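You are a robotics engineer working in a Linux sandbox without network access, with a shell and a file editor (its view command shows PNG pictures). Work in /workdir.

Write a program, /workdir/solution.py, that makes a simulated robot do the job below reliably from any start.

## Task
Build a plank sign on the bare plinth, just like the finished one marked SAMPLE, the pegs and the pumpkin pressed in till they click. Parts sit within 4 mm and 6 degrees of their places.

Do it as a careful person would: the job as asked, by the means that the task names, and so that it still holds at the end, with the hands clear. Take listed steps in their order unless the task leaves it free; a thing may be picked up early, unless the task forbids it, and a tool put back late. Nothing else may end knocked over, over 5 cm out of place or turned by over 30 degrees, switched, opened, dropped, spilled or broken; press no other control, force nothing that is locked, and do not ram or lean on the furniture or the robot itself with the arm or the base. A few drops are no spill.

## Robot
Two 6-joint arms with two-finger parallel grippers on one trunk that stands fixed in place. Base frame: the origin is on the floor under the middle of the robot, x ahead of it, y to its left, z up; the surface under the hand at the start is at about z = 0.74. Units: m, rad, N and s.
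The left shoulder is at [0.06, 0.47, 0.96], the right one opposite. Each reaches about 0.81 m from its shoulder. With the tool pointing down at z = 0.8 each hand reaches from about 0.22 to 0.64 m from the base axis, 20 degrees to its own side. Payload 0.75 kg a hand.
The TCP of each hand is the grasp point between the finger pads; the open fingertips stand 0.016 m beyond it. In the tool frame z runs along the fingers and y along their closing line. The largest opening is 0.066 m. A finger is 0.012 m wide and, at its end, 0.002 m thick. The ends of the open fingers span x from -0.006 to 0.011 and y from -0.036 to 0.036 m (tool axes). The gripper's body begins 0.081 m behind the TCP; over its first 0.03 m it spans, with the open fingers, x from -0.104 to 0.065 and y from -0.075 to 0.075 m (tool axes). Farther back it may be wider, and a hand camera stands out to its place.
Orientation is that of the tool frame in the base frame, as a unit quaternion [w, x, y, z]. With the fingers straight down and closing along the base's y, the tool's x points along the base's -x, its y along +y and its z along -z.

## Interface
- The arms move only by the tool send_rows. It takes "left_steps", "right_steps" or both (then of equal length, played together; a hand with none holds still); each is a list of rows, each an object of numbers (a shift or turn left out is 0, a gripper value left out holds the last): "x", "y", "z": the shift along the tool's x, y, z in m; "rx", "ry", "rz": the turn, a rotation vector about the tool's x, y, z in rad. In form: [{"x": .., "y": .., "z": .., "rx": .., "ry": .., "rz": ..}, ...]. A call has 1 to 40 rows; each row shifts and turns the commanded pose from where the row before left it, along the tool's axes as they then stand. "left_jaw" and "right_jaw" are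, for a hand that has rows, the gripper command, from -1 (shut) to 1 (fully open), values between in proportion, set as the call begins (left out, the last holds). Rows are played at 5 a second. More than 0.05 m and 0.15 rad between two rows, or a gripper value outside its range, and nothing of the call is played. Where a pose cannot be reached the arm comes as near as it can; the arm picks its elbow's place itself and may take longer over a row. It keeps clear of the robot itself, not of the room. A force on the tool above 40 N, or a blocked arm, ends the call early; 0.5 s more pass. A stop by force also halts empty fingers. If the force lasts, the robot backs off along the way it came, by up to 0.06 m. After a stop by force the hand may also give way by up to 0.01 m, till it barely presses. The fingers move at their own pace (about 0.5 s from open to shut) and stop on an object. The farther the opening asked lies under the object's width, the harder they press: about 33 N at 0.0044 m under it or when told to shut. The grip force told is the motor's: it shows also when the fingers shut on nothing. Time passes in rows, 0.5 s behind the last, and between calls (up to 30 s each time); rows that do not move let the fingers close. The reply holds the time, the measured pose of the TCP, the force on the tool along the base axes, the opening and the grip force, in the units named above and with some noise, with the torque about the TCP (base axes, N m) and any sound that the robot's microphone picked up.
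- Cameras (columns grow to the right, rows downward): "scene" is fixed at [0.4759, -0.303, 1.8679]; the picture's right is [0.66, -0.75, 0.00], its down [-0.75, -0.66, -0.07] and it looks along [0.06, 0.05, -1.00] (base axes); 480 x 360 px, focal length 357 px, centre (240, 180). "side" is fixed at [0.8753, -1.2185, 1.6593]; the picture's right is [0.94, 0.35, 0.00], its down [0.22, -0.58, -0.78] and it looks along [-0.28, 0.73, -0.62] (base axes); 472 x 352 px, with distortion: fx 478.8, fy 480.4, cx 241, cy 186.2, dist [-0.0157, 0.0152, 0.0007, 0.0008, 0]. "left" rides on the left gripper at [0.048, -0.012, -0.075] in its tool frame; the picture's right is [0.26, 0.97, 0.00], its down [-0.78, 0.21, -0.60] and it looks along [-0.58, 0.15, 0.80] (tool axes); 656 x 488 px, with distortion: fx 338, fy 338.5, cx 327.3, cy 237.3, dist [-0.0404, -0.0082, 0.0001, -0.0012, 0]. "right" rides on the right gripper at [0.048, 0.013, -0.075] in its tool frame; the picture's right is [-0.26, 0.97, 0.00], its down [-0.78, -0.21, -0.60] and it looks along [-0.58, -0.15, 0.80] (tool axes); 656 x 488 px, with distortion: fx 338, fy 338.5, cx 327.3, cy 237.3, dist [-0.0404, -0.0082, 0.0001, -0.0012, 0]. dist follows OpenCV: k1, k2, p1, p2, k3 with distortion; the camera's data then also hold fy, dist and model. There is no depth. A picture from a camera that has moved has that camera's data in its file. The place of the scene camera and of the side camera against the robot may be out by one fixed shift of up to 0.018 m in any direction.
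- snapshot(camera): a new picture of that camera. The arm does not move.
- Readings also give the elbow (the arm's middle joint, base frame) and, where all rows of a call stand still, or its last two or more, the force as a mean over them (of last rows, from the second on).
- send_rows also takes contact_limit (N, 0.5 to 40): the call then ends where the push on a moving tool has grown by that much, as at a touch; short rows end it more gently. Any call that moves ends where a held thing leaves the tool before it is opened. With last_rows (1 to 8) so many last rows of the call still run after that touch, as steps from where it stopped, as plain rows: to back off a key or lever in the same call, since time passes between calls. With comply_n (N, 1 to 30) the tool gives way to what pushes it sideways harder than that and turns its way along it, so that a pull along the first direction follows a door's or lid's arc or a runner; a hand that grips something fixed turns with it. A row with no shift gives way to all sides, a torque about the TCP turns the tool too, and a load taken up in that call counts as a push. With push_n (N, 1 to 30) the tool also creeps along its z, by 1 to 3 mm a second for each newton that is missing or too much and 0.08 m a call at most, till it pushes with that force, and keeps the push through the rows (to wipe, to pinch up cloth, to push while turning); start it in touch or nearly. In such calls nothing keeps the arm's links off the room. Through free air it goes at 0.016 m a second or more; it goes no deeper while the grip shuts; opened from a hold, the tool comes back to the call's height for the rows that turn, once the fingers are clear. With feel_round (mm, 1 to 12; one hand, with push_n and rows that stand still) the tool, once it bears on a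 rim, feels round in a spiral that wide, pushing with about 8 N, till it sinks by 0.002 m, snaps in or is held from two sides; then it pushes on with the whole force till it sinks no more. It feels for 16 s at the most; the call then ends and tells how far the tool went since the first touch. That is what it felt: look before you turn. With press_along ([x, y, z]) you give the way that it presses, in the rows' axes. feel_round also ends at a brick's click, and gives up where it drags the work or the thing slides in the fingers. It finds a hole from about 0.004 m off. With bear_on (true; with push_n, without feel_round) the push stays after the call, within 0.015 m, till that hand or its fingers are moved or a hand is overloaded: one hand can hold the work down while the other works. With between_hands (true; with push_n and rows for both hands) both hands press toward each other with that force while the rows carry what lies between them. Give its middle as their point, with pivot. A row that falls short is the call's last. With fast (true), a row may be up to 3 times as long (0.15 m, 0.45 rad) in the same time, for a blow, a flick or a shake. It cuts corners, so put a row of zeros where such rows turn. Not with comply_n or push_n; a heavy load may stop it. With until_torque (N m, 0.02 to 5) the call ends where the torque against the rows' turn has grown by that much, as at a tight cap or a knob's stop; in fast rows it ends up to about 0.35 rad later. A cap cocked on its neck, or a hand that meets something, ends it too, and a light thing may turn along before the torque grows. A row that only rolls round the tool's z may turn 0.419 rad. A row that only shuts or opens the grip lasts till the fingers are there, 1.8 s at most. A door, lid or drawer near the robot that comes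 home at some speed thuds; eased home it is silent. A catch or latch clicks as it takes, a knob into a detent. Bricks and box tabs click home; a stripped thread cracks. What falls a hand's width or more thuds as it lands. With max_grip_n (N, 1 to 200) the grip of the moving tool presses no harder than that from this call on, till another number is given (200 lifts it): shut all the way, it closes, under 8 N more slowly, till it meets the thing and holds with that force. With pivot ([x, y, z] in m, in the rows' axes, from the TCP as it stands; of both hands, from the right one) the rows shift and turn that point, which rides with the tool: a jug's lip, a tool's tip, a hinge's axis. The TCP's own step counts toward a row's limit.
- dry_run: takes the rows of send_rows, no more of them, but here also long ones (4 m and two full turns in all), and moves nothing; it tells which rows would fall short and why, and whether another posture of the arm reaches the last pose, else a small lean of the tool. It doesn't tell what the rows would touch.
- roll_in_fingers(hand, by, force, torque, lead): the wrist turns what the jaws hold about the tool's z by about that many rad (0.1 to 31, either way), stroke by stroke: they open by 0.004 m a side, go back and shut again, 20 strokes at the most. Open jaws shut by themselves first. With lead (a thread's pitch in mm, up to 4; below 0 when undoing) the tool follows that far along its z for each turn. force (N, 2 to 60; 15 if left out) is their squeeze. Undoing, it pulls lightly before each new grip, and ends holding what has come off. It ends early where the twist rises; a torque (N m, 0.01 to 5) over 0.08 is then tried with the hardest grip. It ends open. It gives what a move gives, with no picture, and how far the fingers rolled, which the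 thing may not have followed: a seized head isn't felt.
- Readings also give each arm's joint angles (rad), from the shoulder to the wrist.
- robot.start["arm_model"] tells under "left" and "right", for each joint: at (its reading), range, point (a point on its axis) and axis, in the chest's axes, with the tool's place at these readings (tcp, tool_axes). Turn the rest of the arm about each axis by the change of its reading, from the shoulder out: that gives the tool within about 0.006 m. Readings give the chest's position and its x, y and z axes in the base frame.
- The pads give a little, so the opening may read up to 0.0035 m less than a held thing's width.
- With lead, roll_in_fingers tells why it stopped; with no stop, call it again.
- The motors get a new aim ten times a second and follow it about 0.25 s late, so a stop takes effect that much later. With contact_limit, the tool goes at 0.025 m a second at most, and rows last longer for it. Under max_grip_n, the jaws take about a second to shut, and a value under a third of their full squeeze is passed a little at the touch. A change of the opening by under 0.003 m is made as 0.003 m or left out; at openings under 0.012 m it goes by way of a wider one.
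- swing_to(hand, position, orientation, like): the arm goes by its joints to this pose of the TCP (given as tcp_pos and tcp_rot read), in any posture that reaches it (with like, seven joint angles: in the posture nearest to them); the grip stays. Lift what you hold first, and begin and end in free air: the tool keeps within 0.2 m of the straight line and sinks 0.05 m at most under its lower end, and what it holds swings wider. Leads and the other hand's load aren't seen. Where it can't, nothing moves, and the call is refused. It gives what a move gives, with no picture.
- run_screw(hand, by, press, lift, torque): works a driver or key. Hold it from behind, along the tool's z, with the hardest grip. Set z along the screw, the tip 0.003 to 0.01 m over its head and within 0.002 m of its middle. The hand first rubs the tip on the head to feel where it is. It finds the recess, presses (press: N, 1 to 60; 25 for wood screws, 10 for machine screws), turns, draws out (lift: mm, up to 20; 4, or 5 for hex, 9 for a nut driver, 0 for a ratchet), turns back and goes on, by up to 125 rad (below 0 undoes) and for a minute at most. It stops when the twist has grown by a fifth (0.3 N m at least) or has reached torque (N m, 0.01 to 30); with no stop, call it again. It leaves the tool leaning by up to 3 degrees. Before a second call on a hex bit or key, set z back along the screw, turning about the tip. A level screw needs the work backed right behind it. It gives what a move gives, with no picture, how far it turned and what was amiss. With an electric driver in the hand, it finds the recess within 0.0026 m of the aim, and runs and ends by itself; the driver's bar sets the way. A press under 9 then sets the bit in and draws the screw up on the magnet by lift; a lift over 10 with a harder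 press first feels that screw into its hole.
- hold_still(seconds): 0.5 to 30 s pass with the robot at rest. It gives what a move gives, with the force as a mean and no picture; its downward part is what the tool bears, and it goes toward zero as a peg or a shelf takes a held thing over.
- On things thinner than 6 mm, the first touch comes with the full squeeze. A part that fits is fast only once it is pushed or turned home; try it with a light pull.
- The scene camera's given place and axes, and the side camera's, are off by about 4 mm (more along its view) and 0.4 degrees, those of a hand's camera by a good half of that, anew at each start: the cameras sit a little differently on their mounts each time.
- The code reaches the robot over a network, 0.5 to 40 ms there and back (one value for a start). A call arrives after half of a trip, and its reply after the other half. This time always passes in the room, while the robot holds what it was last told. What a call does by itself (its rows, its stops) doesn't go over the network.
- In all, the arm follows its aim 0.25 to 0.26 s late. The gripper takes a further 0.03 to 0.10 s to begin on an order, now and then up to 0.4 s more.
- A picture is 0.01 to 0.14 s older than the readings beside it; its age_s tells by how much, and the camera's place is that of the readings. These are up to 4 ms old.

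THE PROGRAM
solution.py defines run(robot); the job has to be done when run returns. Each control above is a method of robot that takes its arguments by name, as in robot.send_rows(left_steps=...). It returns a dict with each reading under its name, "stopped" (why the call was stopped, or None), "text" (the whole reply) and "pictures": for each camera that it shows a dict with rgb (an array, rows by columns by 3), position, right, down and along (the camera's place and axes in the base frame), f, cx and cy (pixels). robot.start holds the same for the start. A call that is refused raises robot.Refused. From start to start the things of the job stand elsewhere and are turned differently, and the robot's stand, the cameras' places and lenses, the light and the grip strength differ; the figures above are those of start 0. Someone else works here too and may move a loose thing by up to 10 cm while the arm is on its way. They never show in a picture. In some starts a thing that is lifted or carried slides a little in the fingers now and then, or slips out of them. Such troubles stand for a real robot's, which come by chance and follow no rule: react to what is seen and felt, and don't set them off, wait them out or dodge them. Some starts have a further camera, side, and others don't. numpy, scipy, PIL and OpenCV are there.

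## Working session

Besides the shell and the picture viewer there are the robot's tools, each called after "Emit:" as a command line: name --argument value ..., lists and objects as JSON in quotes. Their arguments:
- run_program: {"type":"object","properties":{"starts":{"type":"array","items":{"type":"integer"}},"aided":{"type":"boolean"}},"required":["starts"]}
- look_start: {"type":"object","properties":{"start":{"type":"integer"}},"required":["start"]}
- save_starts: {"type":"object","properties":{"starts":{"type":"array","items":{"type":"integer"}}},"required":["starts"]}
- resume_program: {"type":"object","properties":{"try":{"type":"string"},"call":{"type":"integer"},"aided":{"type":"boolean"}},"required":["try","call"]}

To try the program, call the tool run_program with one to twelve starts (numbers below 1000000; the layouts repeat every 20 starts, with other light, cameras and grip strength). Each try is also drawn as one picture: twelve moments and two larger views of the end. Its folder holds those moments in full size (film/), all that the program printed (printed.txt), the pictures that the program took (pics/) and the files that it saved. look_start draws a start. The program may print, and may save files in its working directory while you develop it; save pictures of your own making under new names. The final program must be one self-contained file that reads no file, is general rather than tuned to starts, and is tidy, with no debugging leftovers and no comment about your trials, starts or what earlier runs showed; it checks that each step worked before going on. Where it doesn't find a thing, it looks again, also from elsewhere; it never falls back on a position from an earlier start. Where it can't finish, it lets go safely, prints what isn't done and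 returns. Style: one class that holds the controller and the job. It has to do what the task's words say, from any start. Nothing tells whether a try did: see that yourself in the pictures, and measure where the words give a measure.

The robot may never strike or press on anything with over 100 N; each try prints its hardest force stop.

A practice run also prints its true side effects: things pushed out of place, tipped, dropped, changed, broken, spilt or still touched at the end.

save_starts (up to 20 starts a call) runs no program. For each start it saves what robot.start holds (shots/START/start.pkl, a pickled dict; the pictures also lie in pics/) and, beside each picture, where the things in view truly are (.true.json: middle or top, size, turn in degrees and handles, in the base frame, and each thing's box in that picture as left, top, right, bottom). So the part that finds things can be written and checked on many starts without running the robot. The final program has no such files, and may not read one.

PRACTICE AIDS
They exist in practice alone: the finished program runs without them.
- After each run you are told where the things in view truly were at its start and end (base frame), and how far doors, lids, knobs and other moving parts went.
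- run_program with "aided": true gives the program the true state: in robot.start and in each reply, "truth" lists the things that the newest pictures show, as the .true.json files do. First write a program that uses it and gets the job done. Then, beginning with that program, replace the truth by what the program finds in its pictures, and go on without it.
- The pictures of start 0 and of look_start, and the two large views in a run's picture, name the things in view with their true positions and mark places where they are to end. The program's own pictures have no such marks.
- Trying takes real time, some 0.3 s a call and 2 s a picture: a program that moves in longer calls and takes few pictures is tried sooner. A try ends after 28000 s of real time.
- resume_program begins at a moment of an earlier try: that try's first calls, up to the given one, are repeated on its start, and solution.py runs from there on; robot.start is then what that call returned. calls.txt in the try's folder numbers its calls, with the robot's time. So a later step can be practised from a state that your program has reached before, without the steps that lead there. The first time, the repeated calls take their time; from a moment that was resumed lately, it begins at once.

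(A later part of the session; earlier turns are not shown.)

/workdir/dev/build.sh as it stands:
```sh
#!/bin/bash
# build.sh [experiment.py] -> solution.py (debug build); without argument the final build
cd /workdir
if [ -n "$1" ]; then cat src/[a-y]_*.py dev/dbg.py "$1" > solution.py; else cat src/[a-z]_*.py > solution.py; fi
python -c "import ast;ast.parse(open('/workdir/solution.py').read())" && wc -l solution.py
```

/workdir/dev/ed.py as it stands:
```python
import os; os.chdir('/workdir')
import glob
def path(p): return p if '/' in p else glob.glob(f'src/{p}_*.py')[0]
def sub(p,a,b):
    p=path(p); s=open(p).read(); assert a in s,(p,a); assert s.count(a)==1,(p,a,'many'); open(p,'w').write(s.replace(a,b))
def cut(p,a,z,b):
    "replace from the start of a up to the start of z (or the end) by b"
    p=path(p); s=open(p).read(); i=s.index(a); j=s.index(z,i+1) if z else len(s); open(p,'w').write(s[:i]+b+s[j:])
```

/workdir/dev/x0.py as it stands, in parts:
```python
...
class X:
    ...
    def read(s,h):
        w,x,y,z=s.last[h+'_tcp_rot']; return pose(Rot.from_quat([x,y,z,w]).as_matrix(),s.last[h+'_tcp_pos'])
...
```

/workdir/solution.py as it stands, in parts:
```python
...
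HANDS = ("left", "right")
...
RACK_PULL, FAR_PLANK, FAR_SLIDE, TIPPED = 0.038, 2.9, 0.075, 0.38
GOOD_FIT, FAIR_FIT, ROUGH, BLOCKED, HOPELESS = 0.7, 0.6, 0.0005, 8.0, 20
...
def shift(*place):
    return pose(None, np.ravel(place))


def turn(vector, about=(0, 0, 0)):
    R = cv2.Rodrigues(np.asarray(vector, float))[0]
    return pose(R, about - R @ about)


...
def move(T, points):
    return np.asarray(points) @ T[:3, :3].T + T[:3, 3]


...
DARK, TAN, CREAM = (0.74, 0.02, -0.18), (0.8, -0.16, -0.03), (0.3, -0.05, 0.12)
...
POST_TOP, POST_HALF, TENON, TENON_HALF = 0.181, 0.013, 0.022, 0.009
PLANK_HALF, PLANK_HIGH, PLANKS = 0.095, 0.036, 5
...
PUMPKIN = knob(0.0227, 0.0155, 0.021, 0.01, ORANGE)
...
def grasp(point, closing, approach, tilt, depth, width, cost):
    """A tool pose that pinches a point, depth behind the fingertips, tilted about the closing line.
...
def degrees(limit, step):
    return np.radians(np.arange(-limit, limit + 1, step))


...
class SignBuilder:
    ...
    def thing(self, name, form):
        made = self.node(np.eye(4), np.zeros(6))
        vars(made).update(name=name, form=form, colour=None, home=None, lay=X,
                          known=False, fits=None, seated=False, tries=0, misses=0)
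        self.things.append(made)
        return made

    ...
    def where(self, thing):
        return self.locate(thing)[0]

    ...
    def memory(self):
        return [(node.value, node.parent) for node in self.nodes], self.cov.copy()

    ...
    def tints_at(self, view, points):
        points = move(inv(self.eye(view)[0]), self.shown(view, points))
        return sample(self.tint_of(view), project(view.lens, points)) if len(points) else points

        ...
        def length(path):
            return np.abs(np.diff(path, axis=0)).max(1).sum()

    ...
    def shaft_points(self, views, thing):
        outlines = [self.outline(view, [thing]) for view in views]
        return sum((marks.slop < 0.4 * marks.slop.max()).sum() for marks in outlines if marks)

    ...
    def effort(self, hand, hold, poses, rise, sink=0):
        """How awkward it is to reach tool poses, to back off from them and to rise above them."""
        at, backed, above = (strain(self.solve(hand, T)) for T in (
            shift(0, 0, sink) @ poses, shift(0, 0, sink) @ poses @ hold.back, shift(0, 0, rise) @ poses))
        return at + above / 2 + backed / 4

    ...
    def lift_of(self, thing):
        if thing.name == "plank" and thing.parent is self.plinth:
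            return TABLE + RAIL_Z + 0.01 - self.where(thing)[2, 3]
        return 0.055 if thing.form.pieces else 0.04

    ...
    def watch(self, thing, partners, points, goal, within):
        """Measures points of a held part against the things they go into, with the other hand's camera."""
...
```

```bash
cd /workdir; cat src/f_moving.py src/d_state.py
```

```text
    # ------------------------------------------------------------ moving

    def solve(self, hand, T):
        """The joint readings that bring the tool truly to T (one pose or many)."""
        arm = self.arms[hand]
        return angles(inv(arm.base.value) @ np.asarray(T) @ inv(arm.slack.value)) - arm.offsets.value

    def take_in(self, reply):
        self.reading = {**self.reading, **reply}
        self.sounds += re.findall("[a-z]+", str(reply.get("heard", "")))
        for hand, arm in self.arms.items():
            self.note(hand, self.read_tool(hand))
            arm.width = max(self.reading[hand + "_width"], 0.0)

    def send(self, hand, aims, jaw=None):
        """Plays joint aims as rows."""
        arm = self.arms[hand]
        extra = {} if jaw is None else {hand + "_jaw": float(np.clip(2 * jaw / OPENING - 1, -1, 1))}
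        aims = spaced([arm.sent, *np.clip(aims, *AIM_RANGE)], 1.2)
        for first in range(0, len(aims), 40):
            poses = [links(aim)[6] for aim in [arm.sent] + aims[first:first + 40]]
            rows = [dict(zip(("x", "y", "z", "rx", "ry", "rz"), untwist(inv(A) @ B).tolist()))
                    for A, B in zip(poses, poses[1:])]
            reply = self.robot.send_rows(**{hand + "_steps": rows}, **extra)
            self.take_in(reply)
            arm.sent = aims[first:first + 40][-1]
            if reply["stopped"]:
                arm.sent, arm.anchored = arm.q + friction(arm.q)[0], False
                raise Trouble(f"the {hand} arm was stopped: {reply['stopped']}")
            if arm.held and not self.grips(hand, arm.hold):
                raise Trouble(f"the {arm.held.name} has slipped")
            if "out of reach" in reply["text"]:
                self.anchor(hand)

    def follow(self, hand, path, pace=1.0, tremble=0, push=None):
        """Moves through joint postures, each joint's aim leading it by its friction.

        In a fine move the aims of the large joints tremble, which frees them of friction;
        that fades out over so many last rows. A push is a force and its point in the tool.
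        """
        arm, aims = self.arms[hand], []
        postures = spaced([arm.q] + list(path), pace)
        if push:
            postures += postures[-1:] * (3 - len(postures))
            for row, q in enumerate(postures):
                frames = self.frames(hand, q)
                torques = np.r_[push[0], np.cross(move(frames[6], push[1]), push[0])] @ screws(frames)
                postures[row] = q + torques / STIFFNESS * min(1, (row + 1) / 3)
        postures = [arm.q] * 2 + postures + postures[-1:] * max(tremble, 2)
        for row, (earlier, q) in enumerate(zip(postures, postures[2:]), 1):
            (sag, band), left = friction(q), len(postures) - 2 - row
            lead = np.clip((q - earlier) / (0.016 if tremble else 0.002), -1, 1)
            if tremble:
                lead[:3] += (1 - np.abs(lead[:3])) * np.sin(left * np.pi / 2) * (1.05 + 0.65 * min(1, left / tremble))
            aims.append(q + sag + arm.bias + lead * band)
        self.send(hand, aims)

    def line(self, hand, start, poses, step):
        """The postures that move the tool along straight lines through true poses."""
        points = []
        for A, B in zip([start] + poses, poses):
            count = int((np.abs(untwist(inv(A) @ B)) / ([step] * 3 + [6 * step] * 3)).max()) + 1
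            points += [between(A, B, (k + 1) / count) for k in range(count)]
        return self.solve(hand, points)

    def steer(self, hand, poses, step=0.012, tremble=4, push=None):
        path = self.line(hand, self.tool(hand), poses, step)
        if (path < LOWEST - 0.12).any() or (path > HIGHEST + 0.12).any():
            raise Trouble(f"a line is out of the {hand} arm's reach")
        self.follow(hand, path, tremble=tremble, push=push)

    def settle(self, hand, T, point=(0, 0, 0), within=0.0012, lever=0.04, tries=4, weights=(1, 1, 0.4)):
        """Moves to a pose and learns the joints' sag, till a point that rides with the tool is in place."""
        arm = self.arms[hand]
        for _ in range(tries):
            self.steer(hand, [T], 0.008, tremble=8)
            arm.bias = np.clip(arm.bias + arm.gain * (self.solve(hand, T) - arm.q), -0.025, 0.025)
            arm.gain, now = max(0.35, arm.gain / 2), self.tool(hand)
            error = np.r_[(move(T, point) - move(now, point)) * weights, untwist(T @ inv(now))[3:] * lever]
            if np.linalg.norm(error) < within:
                break
        return np.linalg.norm(error)

    def jaws(self, hand, width):
        self.send(hand, [self.arms[hand].sent] * 2, jaw=width)

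    def anchor(self, hand):
        """Tells the robot the pose it is to hold, so that later rows start from a known one."""
        arm = self.arms[hand]
        T, m = arm.shoulder @ links(arm.sent)[6], arm.sense
        x, y, z, w = Rotation.from_matrix(T[:3, :3]).as_quat().tolist()
        like = np.insert(arm.sent * (m, 1, 1, m, 1, m), 2, 0).tolist()
        self.take_in(self.robot.swing_to(hand=hand, position=T[:3, 3].tolist(), orientation=[w, x, y, z], like=like))
        arm.anchored = True

    # ------------------------------------------------------------ keeping clear

    def obstacles(self, but=(), arm=None):
        """The planes of the room, the things that no hand holds, and an arm with its load."""
        placed = self.placed([thing for thing in self.present(but) if thing.parent not in HANDS or thing.parent == arm])
        return planes_of([(ROOM, np.eye(4))] + placed + (self.limbs(arm) if arm else []))

    def room(self, hand, q, planes, width=None, load=None, finger_planes=None):
        """The least spare distance of an arm at q, and of its load (shape, pose in the tool)."""
        limbs = self.limbs(hand, q, width)
        near = planes if finger_planes is None else finger_planes
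        gaps = [gap(*limb, near) - 0.002 for limb in limbs[:2]]
        gaps += [gap(*limbs[2], planes) - 0.007, gap(*limbs[3], planes) - 0.012]
        return min(gaps + ([gap(load[0], limbs[2][1] @ load[1], near)] if load else []))

    def route(self, hand, goal, planes):
        """Postures that lead an arm to a goal well clear of all else, or None."""
        arm = self.arms[hand]
        load = arm.held and (arm.held.form, arm.held.value)
        ends = [(self.tool(hand, q)[:3, 3], self.room(hand, q, planes, load=load)) for q in (arm.q, goal)]

        def clear(a, b):
            postures = spaced([a, b], 0.4)
            for q in (postures[k] for k in self.rng.permutation(len(postures))):
                at = self.tool(hand, q)[:3, 3]
                need = min([0.02] + [spare + 0.1 * np.linalg.norm(at - end) - 0.005 for end, spare in ends])
                if self.room(hand, q, planes, load=load) < need:
                    return False
            return True

        def exits(q):
            """Clear ways out of a posture, each a list that begins with it."""
            T = self.tool(hand, q)
            steps = [[]] + [[U] for U in self.solve(hand, [shift(0, 0, 0.07) @ T, T @ shift(0, 0, -0.06)])]
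            steps = [way + [(way or [q])[0] - (0, by, 0, 0, 0, 0)] * (by > 0) for way in steps for by in (0, 0.2, 0.45)]
            return [[q] + way for way in steps
                    if np.isfinite(strain(np.array([q] + way)[1:])).all() and all(map(clear, [q] + way, way))]

        def length(path):
            return np.abs(np.diff(path, axis=0)).max(1).sum()

        if clear(arm.q, goal):
            return [goal]
        trees = exits(arm.q), exits(goal)
        pairs = itertools.product(*trees)
        for attempt in range(300):
            for out, back in sorted(pairs, key=lambda pair: length(pair[0] + pair[1][::-1]))[:100 if attempt == 0 else 5]:
                if clear(out[-1], back[-1]):
                    return out[1:] + back[::-1]
            side, pairs = attempt % 2, []
            way = trees[side][self.rng.integers(len(trees[side]))]
            q = way[-1] + (self.resting(hand) - way[-1]) * self.rng.uniform(0, 0.5) + self.rng.normal(0, 0.2, 6)
            if np.isfinite(strain(q)) and clear(way[-1], q):
                trees[side].append(way + [q])
                pairs = [(way + [q], other)[::1 - 2 * side] for other in trees[1 - side]]
        return None

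    def travel(self, hand, goal):
        """Goes through free air to a posture; the other arm makes way if it has to."""
        other, arm = OTHER[hand], self.arms[hand]
        if np.abs(goal - arm.q).max() < 0.005:
            return
        self.make_way(hand, [goal])
        path = self.route(hand, goal, self.obstacles(arm=other))
        if path is None and self.arms[other].held is None and not self.at_rest(other):
            self.rest(other)
            path = self.route(hand, goal, self.obstacles(arm=other))
        if path is None:
            raise Trouble(f"no clear way for the {hand} arm")
        arm.bias, arm.gain, arm.free_at = np.zeros(6), 0.9, 0
        self.follow(hand, path, pace=0.8 if arm.held else 1.0)

    def make_way(self, hand, postures):
        """Sends the other arm to rest if it is near any of these postures."""
        other, held = OTHER[hand], self.arms[hand].held
        planes = planes_of(self.limbs(other))
        near = min(self.room(hand, q, planes, load=held and (held.form, held.value)) for q in postures) < 0.02
        if near and self.arms[other].held is None and not self.at_rest(other):
            self.rest(other)

    def resting(self, hand):
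        side = np.sign(self.arms[hand].shoulder[1, 3])
        return angles(pointing((0.2, 0.12 * side, 0.15), 0.55 * side))

    def at_rest(self, hand):
        return np.abs(self.arms[hand].q - self.resting(hand)).max() < 0.1

    def rest(self, hand, first=True):
        if not self.at_rest(hand):
            path = self.route(hand, self.resting(hand), self.obstacles(arm=OTHER[hand]))
            if path is None and first:
                self.rest(OTHER[hand], first=False)
                path = self.route(hand, self.resting(hand), self.obstacles(arm=OTHER[hand]))
            if path is None:
                raise Trouble(f"no clear way to rest for the {hand} arm")
            self.follow(hand, path)
        if not self.arms[hand].anchored:
            self.anchor(hand)

    # ------------------------------------------------------------ choosing views

    def viewpoints(self, hand, target, distances):
        """Postures from which a hand's camera sees a point between its open fingers."""
        arm = self.arms[hand]
        bearing = np.arctan2(*(target - arm.shoulder[:3, 3])[1::-1])
        ray = arm.camera[:3, :3] @ unit([0, -0.25, 1])
        poses = []
        for heading, tilt, roll in itertools.product(np.arange(-3, 4) * 0.5, (-0.3, 0, 0.3, 0.6, 0.9), (0, -1.2, 1.2, 2.4, -2.4)):
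            T = pointing(target, bearing + heading, tilt, roll)
            poses += [T @ shift(-arm.camera[:3, 3] - distance * ray) for distance in distances]
        postures = self.solve(hand, poses)
        return postures[strain(postures) < 1]

    def drift(self, what, other, point=(0, 0, 0)):
        """How the unknowns move a point of a hand or thing against another thing."""
        T, J = self.locate(what)
        return (adjoint(shift(-move(T, point))) @ (J - self.locate(other)[1]))[:3]

    def scatter(self, drift):
        """How unsure such a point is."""
        return np.sqrt(np.linalg.eigvalsh(drift @ self.cov @ drift.T)[-1])

    def best_view(self, hand, things, target, distances, avoid=(), unlike=None, facing=None, drift=None):
        """The posture whose picture would tell most about these things, or about one drift; or None.

        It keeps off the postures that the other arm is about to take and off the
        line of sight of an earlier view, and may have to face a given side.
        """
        arm, other = self.arms[hand], OTHER[hand]
        planes = self.obstacles(arm=other if self.arms[other].held else None)
        planes = np.vstack([planes] + [grown(planes_of(self.limbs(other, q, OPENING)), 0.012) for q in avoid])
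        postures, options = self.viewpoints(hand, target, distances), []
        margin = 0.018 + min(0.04, 2 * self.scatter(self.drift(hand, self.plinth)))
        for q in [arm.q] + list(postures[self.rng.permutation(len(postures))]):
            view = Record(camera=hand, lens=self.lenses[hand], q=q, width=OPENING)
            sight = unit(target - self.eye(view)[0][:3, 3])
            if unlike is not None and sight @ unit(target - self.eye(unlike)[0][:3, 3]) > 0.85:
                continue
            if facing is not None and sight @ facing > -0.45 or self.room(hand, q, planes, OPENING) < margin:
                continue
            marks = self.outline(view, things, spacing=10)
            if marks is not None:
                gain = np.eye(len(self.cov)) + weighed(marks, marks.weight) @ marks.across @ self.cov
                worth = np.linalg.slogdet(gain)[1] + 2 * np.log(len(marks.pixels))
                if drift is not None:
                    worth = worth / 4 - 4 * np.log(np.trace(drift @ self.cov @ np.linalg.solve(gain, drift.T)))
                options.append((worth - 0.7 * np.abs(q - arm.q).max() - 0.5 * (q is not arm.q), q))
            if len(options) >= (50 if drift is None else 110):
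                break
        return max(options, key=lambda option: option[0], default=(0, None))[1]

    def look(self, hand, things, target, distances=(0.17, 0.23, 0.3), **wishes):
        """Takes a picture from the best viewpoint and studies it."""
        q = self.best_view(hand, things, target, distances, **wishes)
        return None if q is None else self.look_from(hand, q)

    def look_from(self, hand, q, gape=OPENING):
        """Goes to a posture and studies its picture, with the fingers wide open if there is room for that."""
        arm, roomy = self.arms[hand], self.room(hand, q, self.obstacles(), OPENING) > 0.006
        if not arm.held and not roomy and arm.width > gape + 0.004:
            self.jaws(hand, gape)
        self.travel(hand, q)
        if not arm.held and roomy and arm.width < OPENING - 0.004:
            self.jaws(hand, OPENING)
        return self.study(self.snap(hand))

class SignBuilder:
    """The controller and the job."""

    def __init__(self, robot):
        self.robot, self.reading = robot, robot.start
        self.rng = np.random.default_rng(0)
        self.nodes, self.things, self.cov = [], [], np.zeros((0, 0))
        self.lenses, self.grounds = dict(robot.start["pictures"]), {}
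        self.scene = self.node(camera_pose(self.lenses["scene"]), [0.011] * 3 + [0.007] * 3)
        self.arms, self.sounds, self.table, self.trouble, self.rack_drawn = {}, [], None, None, False
        for hand in HANDS:
            joints = robot.start["arm_model"][hand]
            shoulder = np.add(joints["point"][1], np.round(robot.start["chest position"], 2))
            camera = inv(self.read_tool(hand)) @ camera_pose(self.lenses[hand])
            arm = self.arms[hand] = Record(
                shoulder=shift(shoulder), camera=camera, held=None, hold=None, width=OPENING,
                sense=np.sign(joints["axis"][0][2]), bias=np.zeros(6), gain=1, anchored=False, free_at=0,
                base=self.node(shift(shoulder), [0.005] * 6),
                offsets=self.node(np.zeros(6), [0.03, 0.02, 0.02, 0.05, 0.05, 0.05]),
                slack=self.node(np.eye(4), SLACK), mount=self.node(camera, [0.0025] * 3 + [0.004] * 3))
            arm.q = arm.sent = angles(inv(arm.shoulder) @ self.read_tool(hand))
        self.sample, self.plinth = self.thing("sample", SAMPLE), self.thing("plinth", PLINTH)
        self.post_rack, self.plank_rack = self.thing("post rack", POST_RACK), self.thing("plank rack", PLANK_RACK)
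        self.rail, self.pumpkin = self.thing("rail", RAIL), self.thing("pumpkin", PUMPKIN)
        self.pegs = [self.thing("peg", PEG) for _ in range(2)]
        self.posts = [self.thing("post", PLAIN_POST) for _ in POST_SLOTS]
        self.planks = [self.thing("plank", PLANK) for _ in PLANK_SLOTS]
        for post, slot in zip(self.posts, POST_SLOTS):
            self.put(post, slot, (0.0005, 0.0005, 0.0001, 0.003, 0.003, 0.03), self.post_rack)
        for plank, slot in zip(self.planks, PLANK_SLOTS):
            self.put(plank, slot, (0.002, 0.0005, 0.0002, 0.01, 0.001, 0.004), self.plank_rack)

    # ------------------------------------------------------------ the estimate

    def node(self, value, spread):
        """Six more unknowns: a pose, or an arm's joint offsets."""
        size = len(self.cov)
        made = Record(value=value, slot=slice(size, size + 6), parent=None)
        self.cov = np.pad(self.cov, (0, 6))
        self.cov[made.slot, made.slot] = np.diag(np.square(spread))
        self.nodes.append(made)
        return made

    def thing(self, name, form):
        made = self.node(np.eye(4), np.zeros(6))
        vars(made).update(name=name, form=form, colour=None, home=None, lay=X,
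                          known=False, fits=None, seated=False, tries=0, misses=0)
        self.things.append(made)
        return made

    def put(self, thing, T, spread, parent=None, frame=None):
        """Takes a thing to be at T from now on, riding with a parent thing or hand."""
        thing.parent, thing.known = parent, True
        thing.value = inv(self.locate(parent)[0]) @ T
        if parent not in HANDS + (None,):
            thing.home = parent, thing.value
        self.cov[thing.slot] = self.cov[:, thing.slot] = 0
        self.doubt(thing, spread, shift(T[:3, 3]) if frame is None else frame)

    def doubt(self, thing, spread, frame):
        """Adds uncertainty to a thing's pose, along and about the axes of a frame."""
        root = adjoint(inv(self.where(thing)) @ frame) * spread
        self.cov[thing.slot, thing.slot] += root @ root.T

    def frames(self, hand, q=None):
        """Where the links and the tool truly are when the joints read q."""
        arm = self.arms[hand]
        frames = arm.base.value @ links((arm.q if q is None else q) + arm.offsets.value)
        frames[6] = frames[6] @ arm.slack.value
        return frames

    def tool(self, hand, q=None):
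        return self.frames(hand, q)[6]

    def locate(self, what, q=None):
        """The pose of a thing or hand, and how the unknowns move it."""
        if what is None:
            return np.eye(4), np.zeros((6, len(self.cov)))
        if isinstance(what, str):
            arm, frames, J = self.arms[what], self.frames(what, q), np.zeros((6, len(self.cov)))
            J[:, arm.base.slot], J[:, arm.offsets.slot] = adjoint(arm.base.value), screws(frames)
            J[:, arm.slack.slot] = adjoint(frames[6])
            return frames[6], J
        return self.chain(*self.locate(what.parent), what)

    @staticmethod
    def chain(T, J, node):
        T = T @ node.value
        J[:, node.slot] = adjoint(T)
        return T, J

    def where(self, thing):
        return self.locate(thing)[0]

    def eye(self, view):
        if view.camera == "scene":
            return self.locate(self.scene)
        return self.chain(*self.locate(view.camera, view.q), self.arms[view.camera].mount)

    def memory(self):
        return [(node.value, node.parent) for node in self.nodes], self.cov.copy()

    def recall(self, memory, change=None):
        """Goes back to a remembered estimate, plus a change of its unknowns."""
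        self.cov = memory[1].copy()
        for node, (value, parent) in zip(self.nodes, memory[0]):
            if change is not None:
                step = change[node.slot]
                value = value + step if value.ndim == 1 else value @ twist(step)
            node.value, node.parent = value, parent

    def read_tool(self, hand):
        w, x, y, z = self.reading[hand + "_tcp_rot"]
        return pose(Rotation.from_quat([x, y, z, w]).as_matrix(), self.reading[hand + "_tcp_pos"])

    def note(self, hand, T):
        """Takes in a tool reading; what was learned of the arm's slack fades as it moves."""
        arm = self.arms[hand]
        q = angles(inv(arm.shoulder) @ T)
        keep, slot = np.exp(-np.linalg.norm(q - arm.q) / 0.5), arm.slack.slot
        arm.q, arm.slack.value = q, twist(untwist(arm.slack.value) * keep)
        self.cov[slot] *= keep
        self.cov[:, slot] *= keep
        self.cov[slot, slot] += np.diag(np.square(SLACK)) * (1 - keep ** 2)

    def limbs(self, hand, q=None, width=None):
        """An arm's bodies, fingers first, as (shape, pose)."""
        frames = self.frames(hand, q)
        finger = shift(0, (self.arms[hand].width if width is None else width) / 2, 0)
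        return [(FINGER, frames[6] @ finger), (FINGER, frames[6] @ MIRROR @ finger), (PALM, frames[6]),
                (LOWER_LINK, frames[3]), (UPPER_LINK, frames[1])]

    def present(self, but=()):
        return [thing for thing in self.things
                if thing.known and getattr(thing.parent, "known", True) and not among(thing, but)]

    def placed(self, things):
        return [(thing.form, self.where(thing)) for thing in things]

    def blinds(self, view):
        """The planes of all that can hide something from a view."""
        limbs = [limb for hand in HANDS
                 for limb in (self.limbs(hand, view.q, view.width) if hand == view.camera else self.limbs(hand))]
        things = [grown(planes_of([(form, T)]), -0.3 * form.radius if form.pieces else -0.0003)
                  for form, T in self.placed(self.present())]
        return np.vstack(things + [grown(planes_of(limbs), 0.0015), ROOM.planes[1:]])
```

```bash
cd /workdir; grep -n '.\{121,\}' src/*.py
```

```text
src/b_shapes.py:220:                found.append(grasp(height * Z, closing, -Z, tilt, depth, 2 * POST_HALF, cost + 0.3 * abs(closing[0]) + 4 * height))
src/b_shapes.py:227:                               (0.0012 - 0.0068 * abs(np.sin(tilt))) / np.cos(tilt), PLANK_HIGH, abs(tilt) + 10 * abs(x)))
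src/b_shapes.py:267:        for side, (along, depth, width) in itertools.product((1, -1), pinches) if abs(level[2]) > 0.7 and tilt > 0.5 else ():
src/b_shapes.py:281:        found.append(Record(T=T, pinch=tip, width=0.012, gape=0.012, back=shift(0.04 * T[2, :3]), costs=np.array([abs(tilt)]),
src/c_pictures.py:78:            found += [(*(a + (b - a) * (k + 0.5) / count), *(b - a) / count, len(found) if count > 12 else slop > ROUGH, slop)
src/e_seeing.py:40:                                np.bincount(edge[keep])[edge[keep]], np.full(len(keep), owner), free & (lengthwise < 0.5)))
src/e_seeing.py:232:        seen = self.tints_at(view, move(self.where(plank), np.linspace(-0.09 * X, 0.09 * X, 40) + (PLANK_HIGH + 0.001) * Z))
src/e_seeing.py:235:        own, rack = (np.linalg.norm((seen - colour)[:, :2], axis=1) for colour in (np.multiply(0.85, plank.colour), TAN))
src/e_seeing.py:349:                tried.append((count @ share / count.sum() + colours + np.log(count.sum()) / 4 - 50 * sunk, self.memory()))
src/f_moving.py:142:            for out, back in sorted(pairs, key=lambda pair: length(pair[0] + pair[1][::-1]))[:100 if attempt == 0 else 5]:
src/f_moving.py:203:        for heading, tilt, roll in itertools.product(np.arange(-3, 4) * 0.5, (-0.3, 0, 0.3, 0.6, 0.9), (0, -1.2, 1.2, 2.4, -2.4)):
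src/g_survey.py:9:        return min(HANDS, key=lambda hand: np.linalg.norm(place - self.arms[hand].shoulder[:3, 3]) + bool(self.arms[hand].held))
src/g_survey.py:90:            while len(around) < 3 - knob or found and knob and len(around) < 4 and self.shaft_points(around, thing) < 10:
src/h_planning.py:23:            rise, sink = rise + thing.form.depth + 0.02 * (thing.form is PUMPKIN), -0.001 - 0.002 * (thing.form is PUMPKIN)
src/h_planning.py:53:        options = [(hold.costs + self.effort(hand, hold, start @ hold.ways, lift) + self.rng.uniform(0, whim), hand, hold)
src/h_planning.py:159:        ends = np.flatnonzero((cost < 5) & (states[:, 0] < 0.52) & (np.abs(states[:, 1]) < 0.25) & (index.ravel() % 2 == 0))
src/h_planning.py:198:        steps = np.array([0 * X] + [far * turn(way * Z)[:3, 0] for way in degrees(180, 15) for far in (0.025, RACK_PULL)])
src/h_planning.py:215:            ways = [T for T in [hold.T, turn(np.pi * Z) @ hold.T][:1 + bool(thing.form.pieces)] if (places[0] @ T)[2, 2] < -0.6]
src/h_planning.py:218:                takes = hold.costs.min() + np.min([self.effort(hand, hold, places @ T, self.lift_of(thing)) for T in ways], 0)
src/h_planning.py:232:        states = np.array(list(itertools.product(np.arange(0.24, 0.66, 0.03), np.arange(-0.66, 0.67, 0.03), degrees(180, 30)[1:])))
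src/h_planning.py:242:        return Record(goals=np.vstack([places @ twin for twin in twins]), rise=0.04, sink=sink, extra=np.tile(extra, len(twins)))
src/i_handling.py:309:        self.watch(plank, self.posts, [-PLANK_HALF * X, PLANK_HALF * X], shift(0, 0, max(0, depth - 0.12)) @ goal, 0.0012)
```

```bash
cd /workdir; cp solution.py /tmp/before.py; cd dev; cat > e_.py <<'EOF'
from ed import *
def brk(letter, head, tail, indent):
    sub(letter, head + " " + tail, head + "\n" + " " * indent + tail)
brk('b', "found.append(grasp(height * Z, closing, -Z, tilt, depth, 2 * POST_HALF,", "cost + 0.3 * abs(closing[0]) + 4 * height))", 35)
brk('b', "(0.0012 - 0.0068 * abs(np.sin(tilt))) / np.cos(tilt), PLANK_HIGH,", "abs(tilt) + 10 * abs(x)))", 31)
sub('b', "        for side, (along, depth, width) in itertools.product((1, -1), pinches) if abs(level[2]) > 0.7 and tilt > 0.5 else ():\n",
 "        across = abs(level[2]) > 0.7 and tilt > 0.5\n        for side, (along, depth, width) in itertools.product((1, -1), pinches if across else ()):\n")
sub('b', """back=shift(0.04 * T[2, :3]), costs=np.array([abs(tilt)]),
                            ways=""", """back=shift(0.04 * T[2, :3]),
                            costs=np.array([abs(tilt)]),
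                            ways=""")
brk('c', "found += [(*(a + (b - a) * (k + 0.5) / count), *(b - a) / count,", "len(found) if count > 12 else slop > ROUGH, slop)", 23)
brk('e', "np.bincount(edge[keep])[edge[keep]], np.full(len(keep), owner),", "free & (lengthwise < 0.5)))", 32)
sub('e', "        seen = self.tints_at(view, move(self.where(plank), np.linspace(-0.09 * X, 0.09 * X, 40) + (PLANK_HIGH + 0.001) * Z))\n",
 "        top = np.linspace(-0.09 * X, 0.09 * X, 40) + (PLANK_HIGH + 0.001) * Z\n        seen = self.tints_at(view, move(self.where(plank), top))\n")
brk('e', "own, rack = (np.linalg.norm((seen - colour)[:, :2], axis=1)", "for colour in (np.multiply(0.85, plank.colour), TAN))", 21)
brk('e', "tried.append((count @ share / count.sum() + colours + np.log(count.sum()) / 4 - 50 * sunk,", "self.memory()))", 30)
sub('f', "            for out, back in sorted(pairs, key=lambda pair: length(pair[0] + pair[1][::-1]))[:100 if attempt == 0 else 5]:\n",
 "            pairs = sorted(pairs, key=lambda pair: length(pair[0] + pair[1][::-1]))\n            for out, back in pairs[:100 if attempt == 0 else 5]:\n")
brk('f', "for heading, tilt, roll in itertools.product(np.arange(-3, 4) * 0.5, (-0.3, 0, 0.3, 0.6, 0.9),", "(0, -1.2, 1.2, 2.4, -2.4)):", 53)
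brk('g', "return min(HANDS, key=lambda hand: np.linalg.norm(place - self.arms[hand].shoulder[:3, 3])", "+ bool(self.arms[hand].held))", 19)
sub('g', "            while len(around) < 3 - knob or found and knob and len(around) < 4 and self.shaft_points(around, thing) < 10:\n",
 "            while len(around) < 3 - knob or (found and knob and len(around) < 4\n                                             and self.shaft_points(around, thing) < 10):\n")
sub('h', "            rise, sink = rise + thing.form.depth + 0.02 * (thing.form is PUMPKIN), -0.001 - 0.002 * (thing.form is PUMPKIN)\n",
 "            rise = rise + thing.form.depth + 0.02 * (thing.form is PUMPKIN)\n            sink = -0.001 - 0.002 * (thing.form is PUMPKIN)\n")
sub('h', """self.rng.uniform(0, whim), hand, hold)
                   for hand, hold""", """self.rng.uniform(0, whim),
                    hand, hold) for hand, hold""")
brk('h', "ends = np.flatnonzero((cost < 5) & (states[:, 0] < 0.52) & (np.abs(states[:, 1]) < 0.25)", "& (index.ravel() % 2 == 0))", 30)
brk('h', "steps = np.array([0 * X] + [far * turn(way * Z)[:3, 0]", "for way in degrees(180, 15) for far in (0.025, RACK_PULL)])", 36)
brk('h', "ways = [T for T in [hold.T, turn(np.pi * Z) @ hold.T][:1 + bool(thing.form.pieces)]", "if (places[0] @ T)[2, 2] < -0.6]", 20)
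brk('h', "takes = hold.costs.min() + np.min([self.effort(hand, hold, places @ T, self.lift_of(thing))", "for T in ways], 0)", 51)
brk('h', "states = np.array(list(itertools.product(np.arange(0.24, 0.66, 0.03), np.arange(-0.66, 0.67, 0.03),", "degrees(180, 30)[1:])))", 49)
brk('h', "return Record(goals=np.vstack([places @ twin for twin in twins]), rise=0.04, sink=sink,", "extra=np.tile(extra, len(twins)))", 22)
brk('i', "self.watch(plank, self.posts, [-PLANK_HALF * X, PLANK_HALF * X],", "shift(0, 0, max(0, depth - 0.12)) @ goal, 0.0012)", 19)
EOF
python3 e_.py; cd ..; bash dev/build.sh; awk 'length>120' solution.py | wc -l; python3 - <<'EOF'
import ast,difflib
a=ast.unparse(ast.parse(open('/tmp/before.py').read())).splitlines()
b=ast.unparse(ast.parse(open('/workdir/solution.py').read())).splitlines()
print("\n".join(l for l in difflib.unified_diff(a,b,n=0,lineterm='') if not l.startswith('@@')))
EOF
grep -n "def paint_on_top\|top = np.linspace(-0.09" -B4 -A8 solution.py | head -40; python3 -c "import solution"; cp solution.py dev/final_b.py
```

```text
2464 solution.py
0
--- 
+++ 
-        for side, (along, depth, width) in itertools.product((1, -1), pinches) if abs(level[2]) > 0.7 and tilt > 0.5 else ():
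+        across = abs(level[2]) > 0.7 and tilt > 0.5
+        for side, (along, depth, width) in itertools.product((1, -1), pinches if across else ()):
-        seen = self.tints_at(view, move(self.where(plank), np.linspace(-0.09 * X, 0.09 * X, 40) + (PLANK_HIGH + 0.001) * Z))
+        top = np.linspace(-0.09 * X, 0.09 * X, 40) + (PLANK_HIGH + 0.001) * Z
+        seen = self.tints_at(view, move(self.where(plank), top))
-            for out, back in sorted(pairs, key=lambda pair: length(pair[0] + pair[1][::-1]))[:100 if attempt == 0 else 5]:
+            pairs = sorted(pairs, key=lambda pair: length(pair[0] + pair[1][::-1]))
+            for out, back in pairs[:100 if attempt == 0 else 5]:
-            rise, sink = (rise + thing.form.depth + 0.02 * (thing.form is PUMPKIN), -0.001 - 0.002 * (thing.form is PUMPKIN))
+            rise = rise + thing.form.depth + 0.02 * (thing.form is PUMPKIN)
+            sink = -0.001 - 0.002 * (thing.form is PUMPKIN)
1017-        return False if count.sum() >= 25 else None
1018-
1019-    def painted(self, view, plank):
1020-        """Whether a plank's top shows its own colour rather than the rack's."""
1021:        top = np.linspace(-0.09 * X, 0.09 * X, 40) + (PLANK_HIGH + 0.001) * Z
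1022-        seen = self.tints_at(view, move(self.where(plank), top))
1023-        if plank.colour is None or not len(seen):
1024-            return True
1025-        own, rack = (np.linalg.norm((seen - colour)[:, :2], axis=1)
1026-                     for colour in (np.multiply(0.85, plank.colour), TAN))
1027-        return np.mean(own < rack) > 0.5
1028-
1029-    def fit_tipped(self, view, plank):
```

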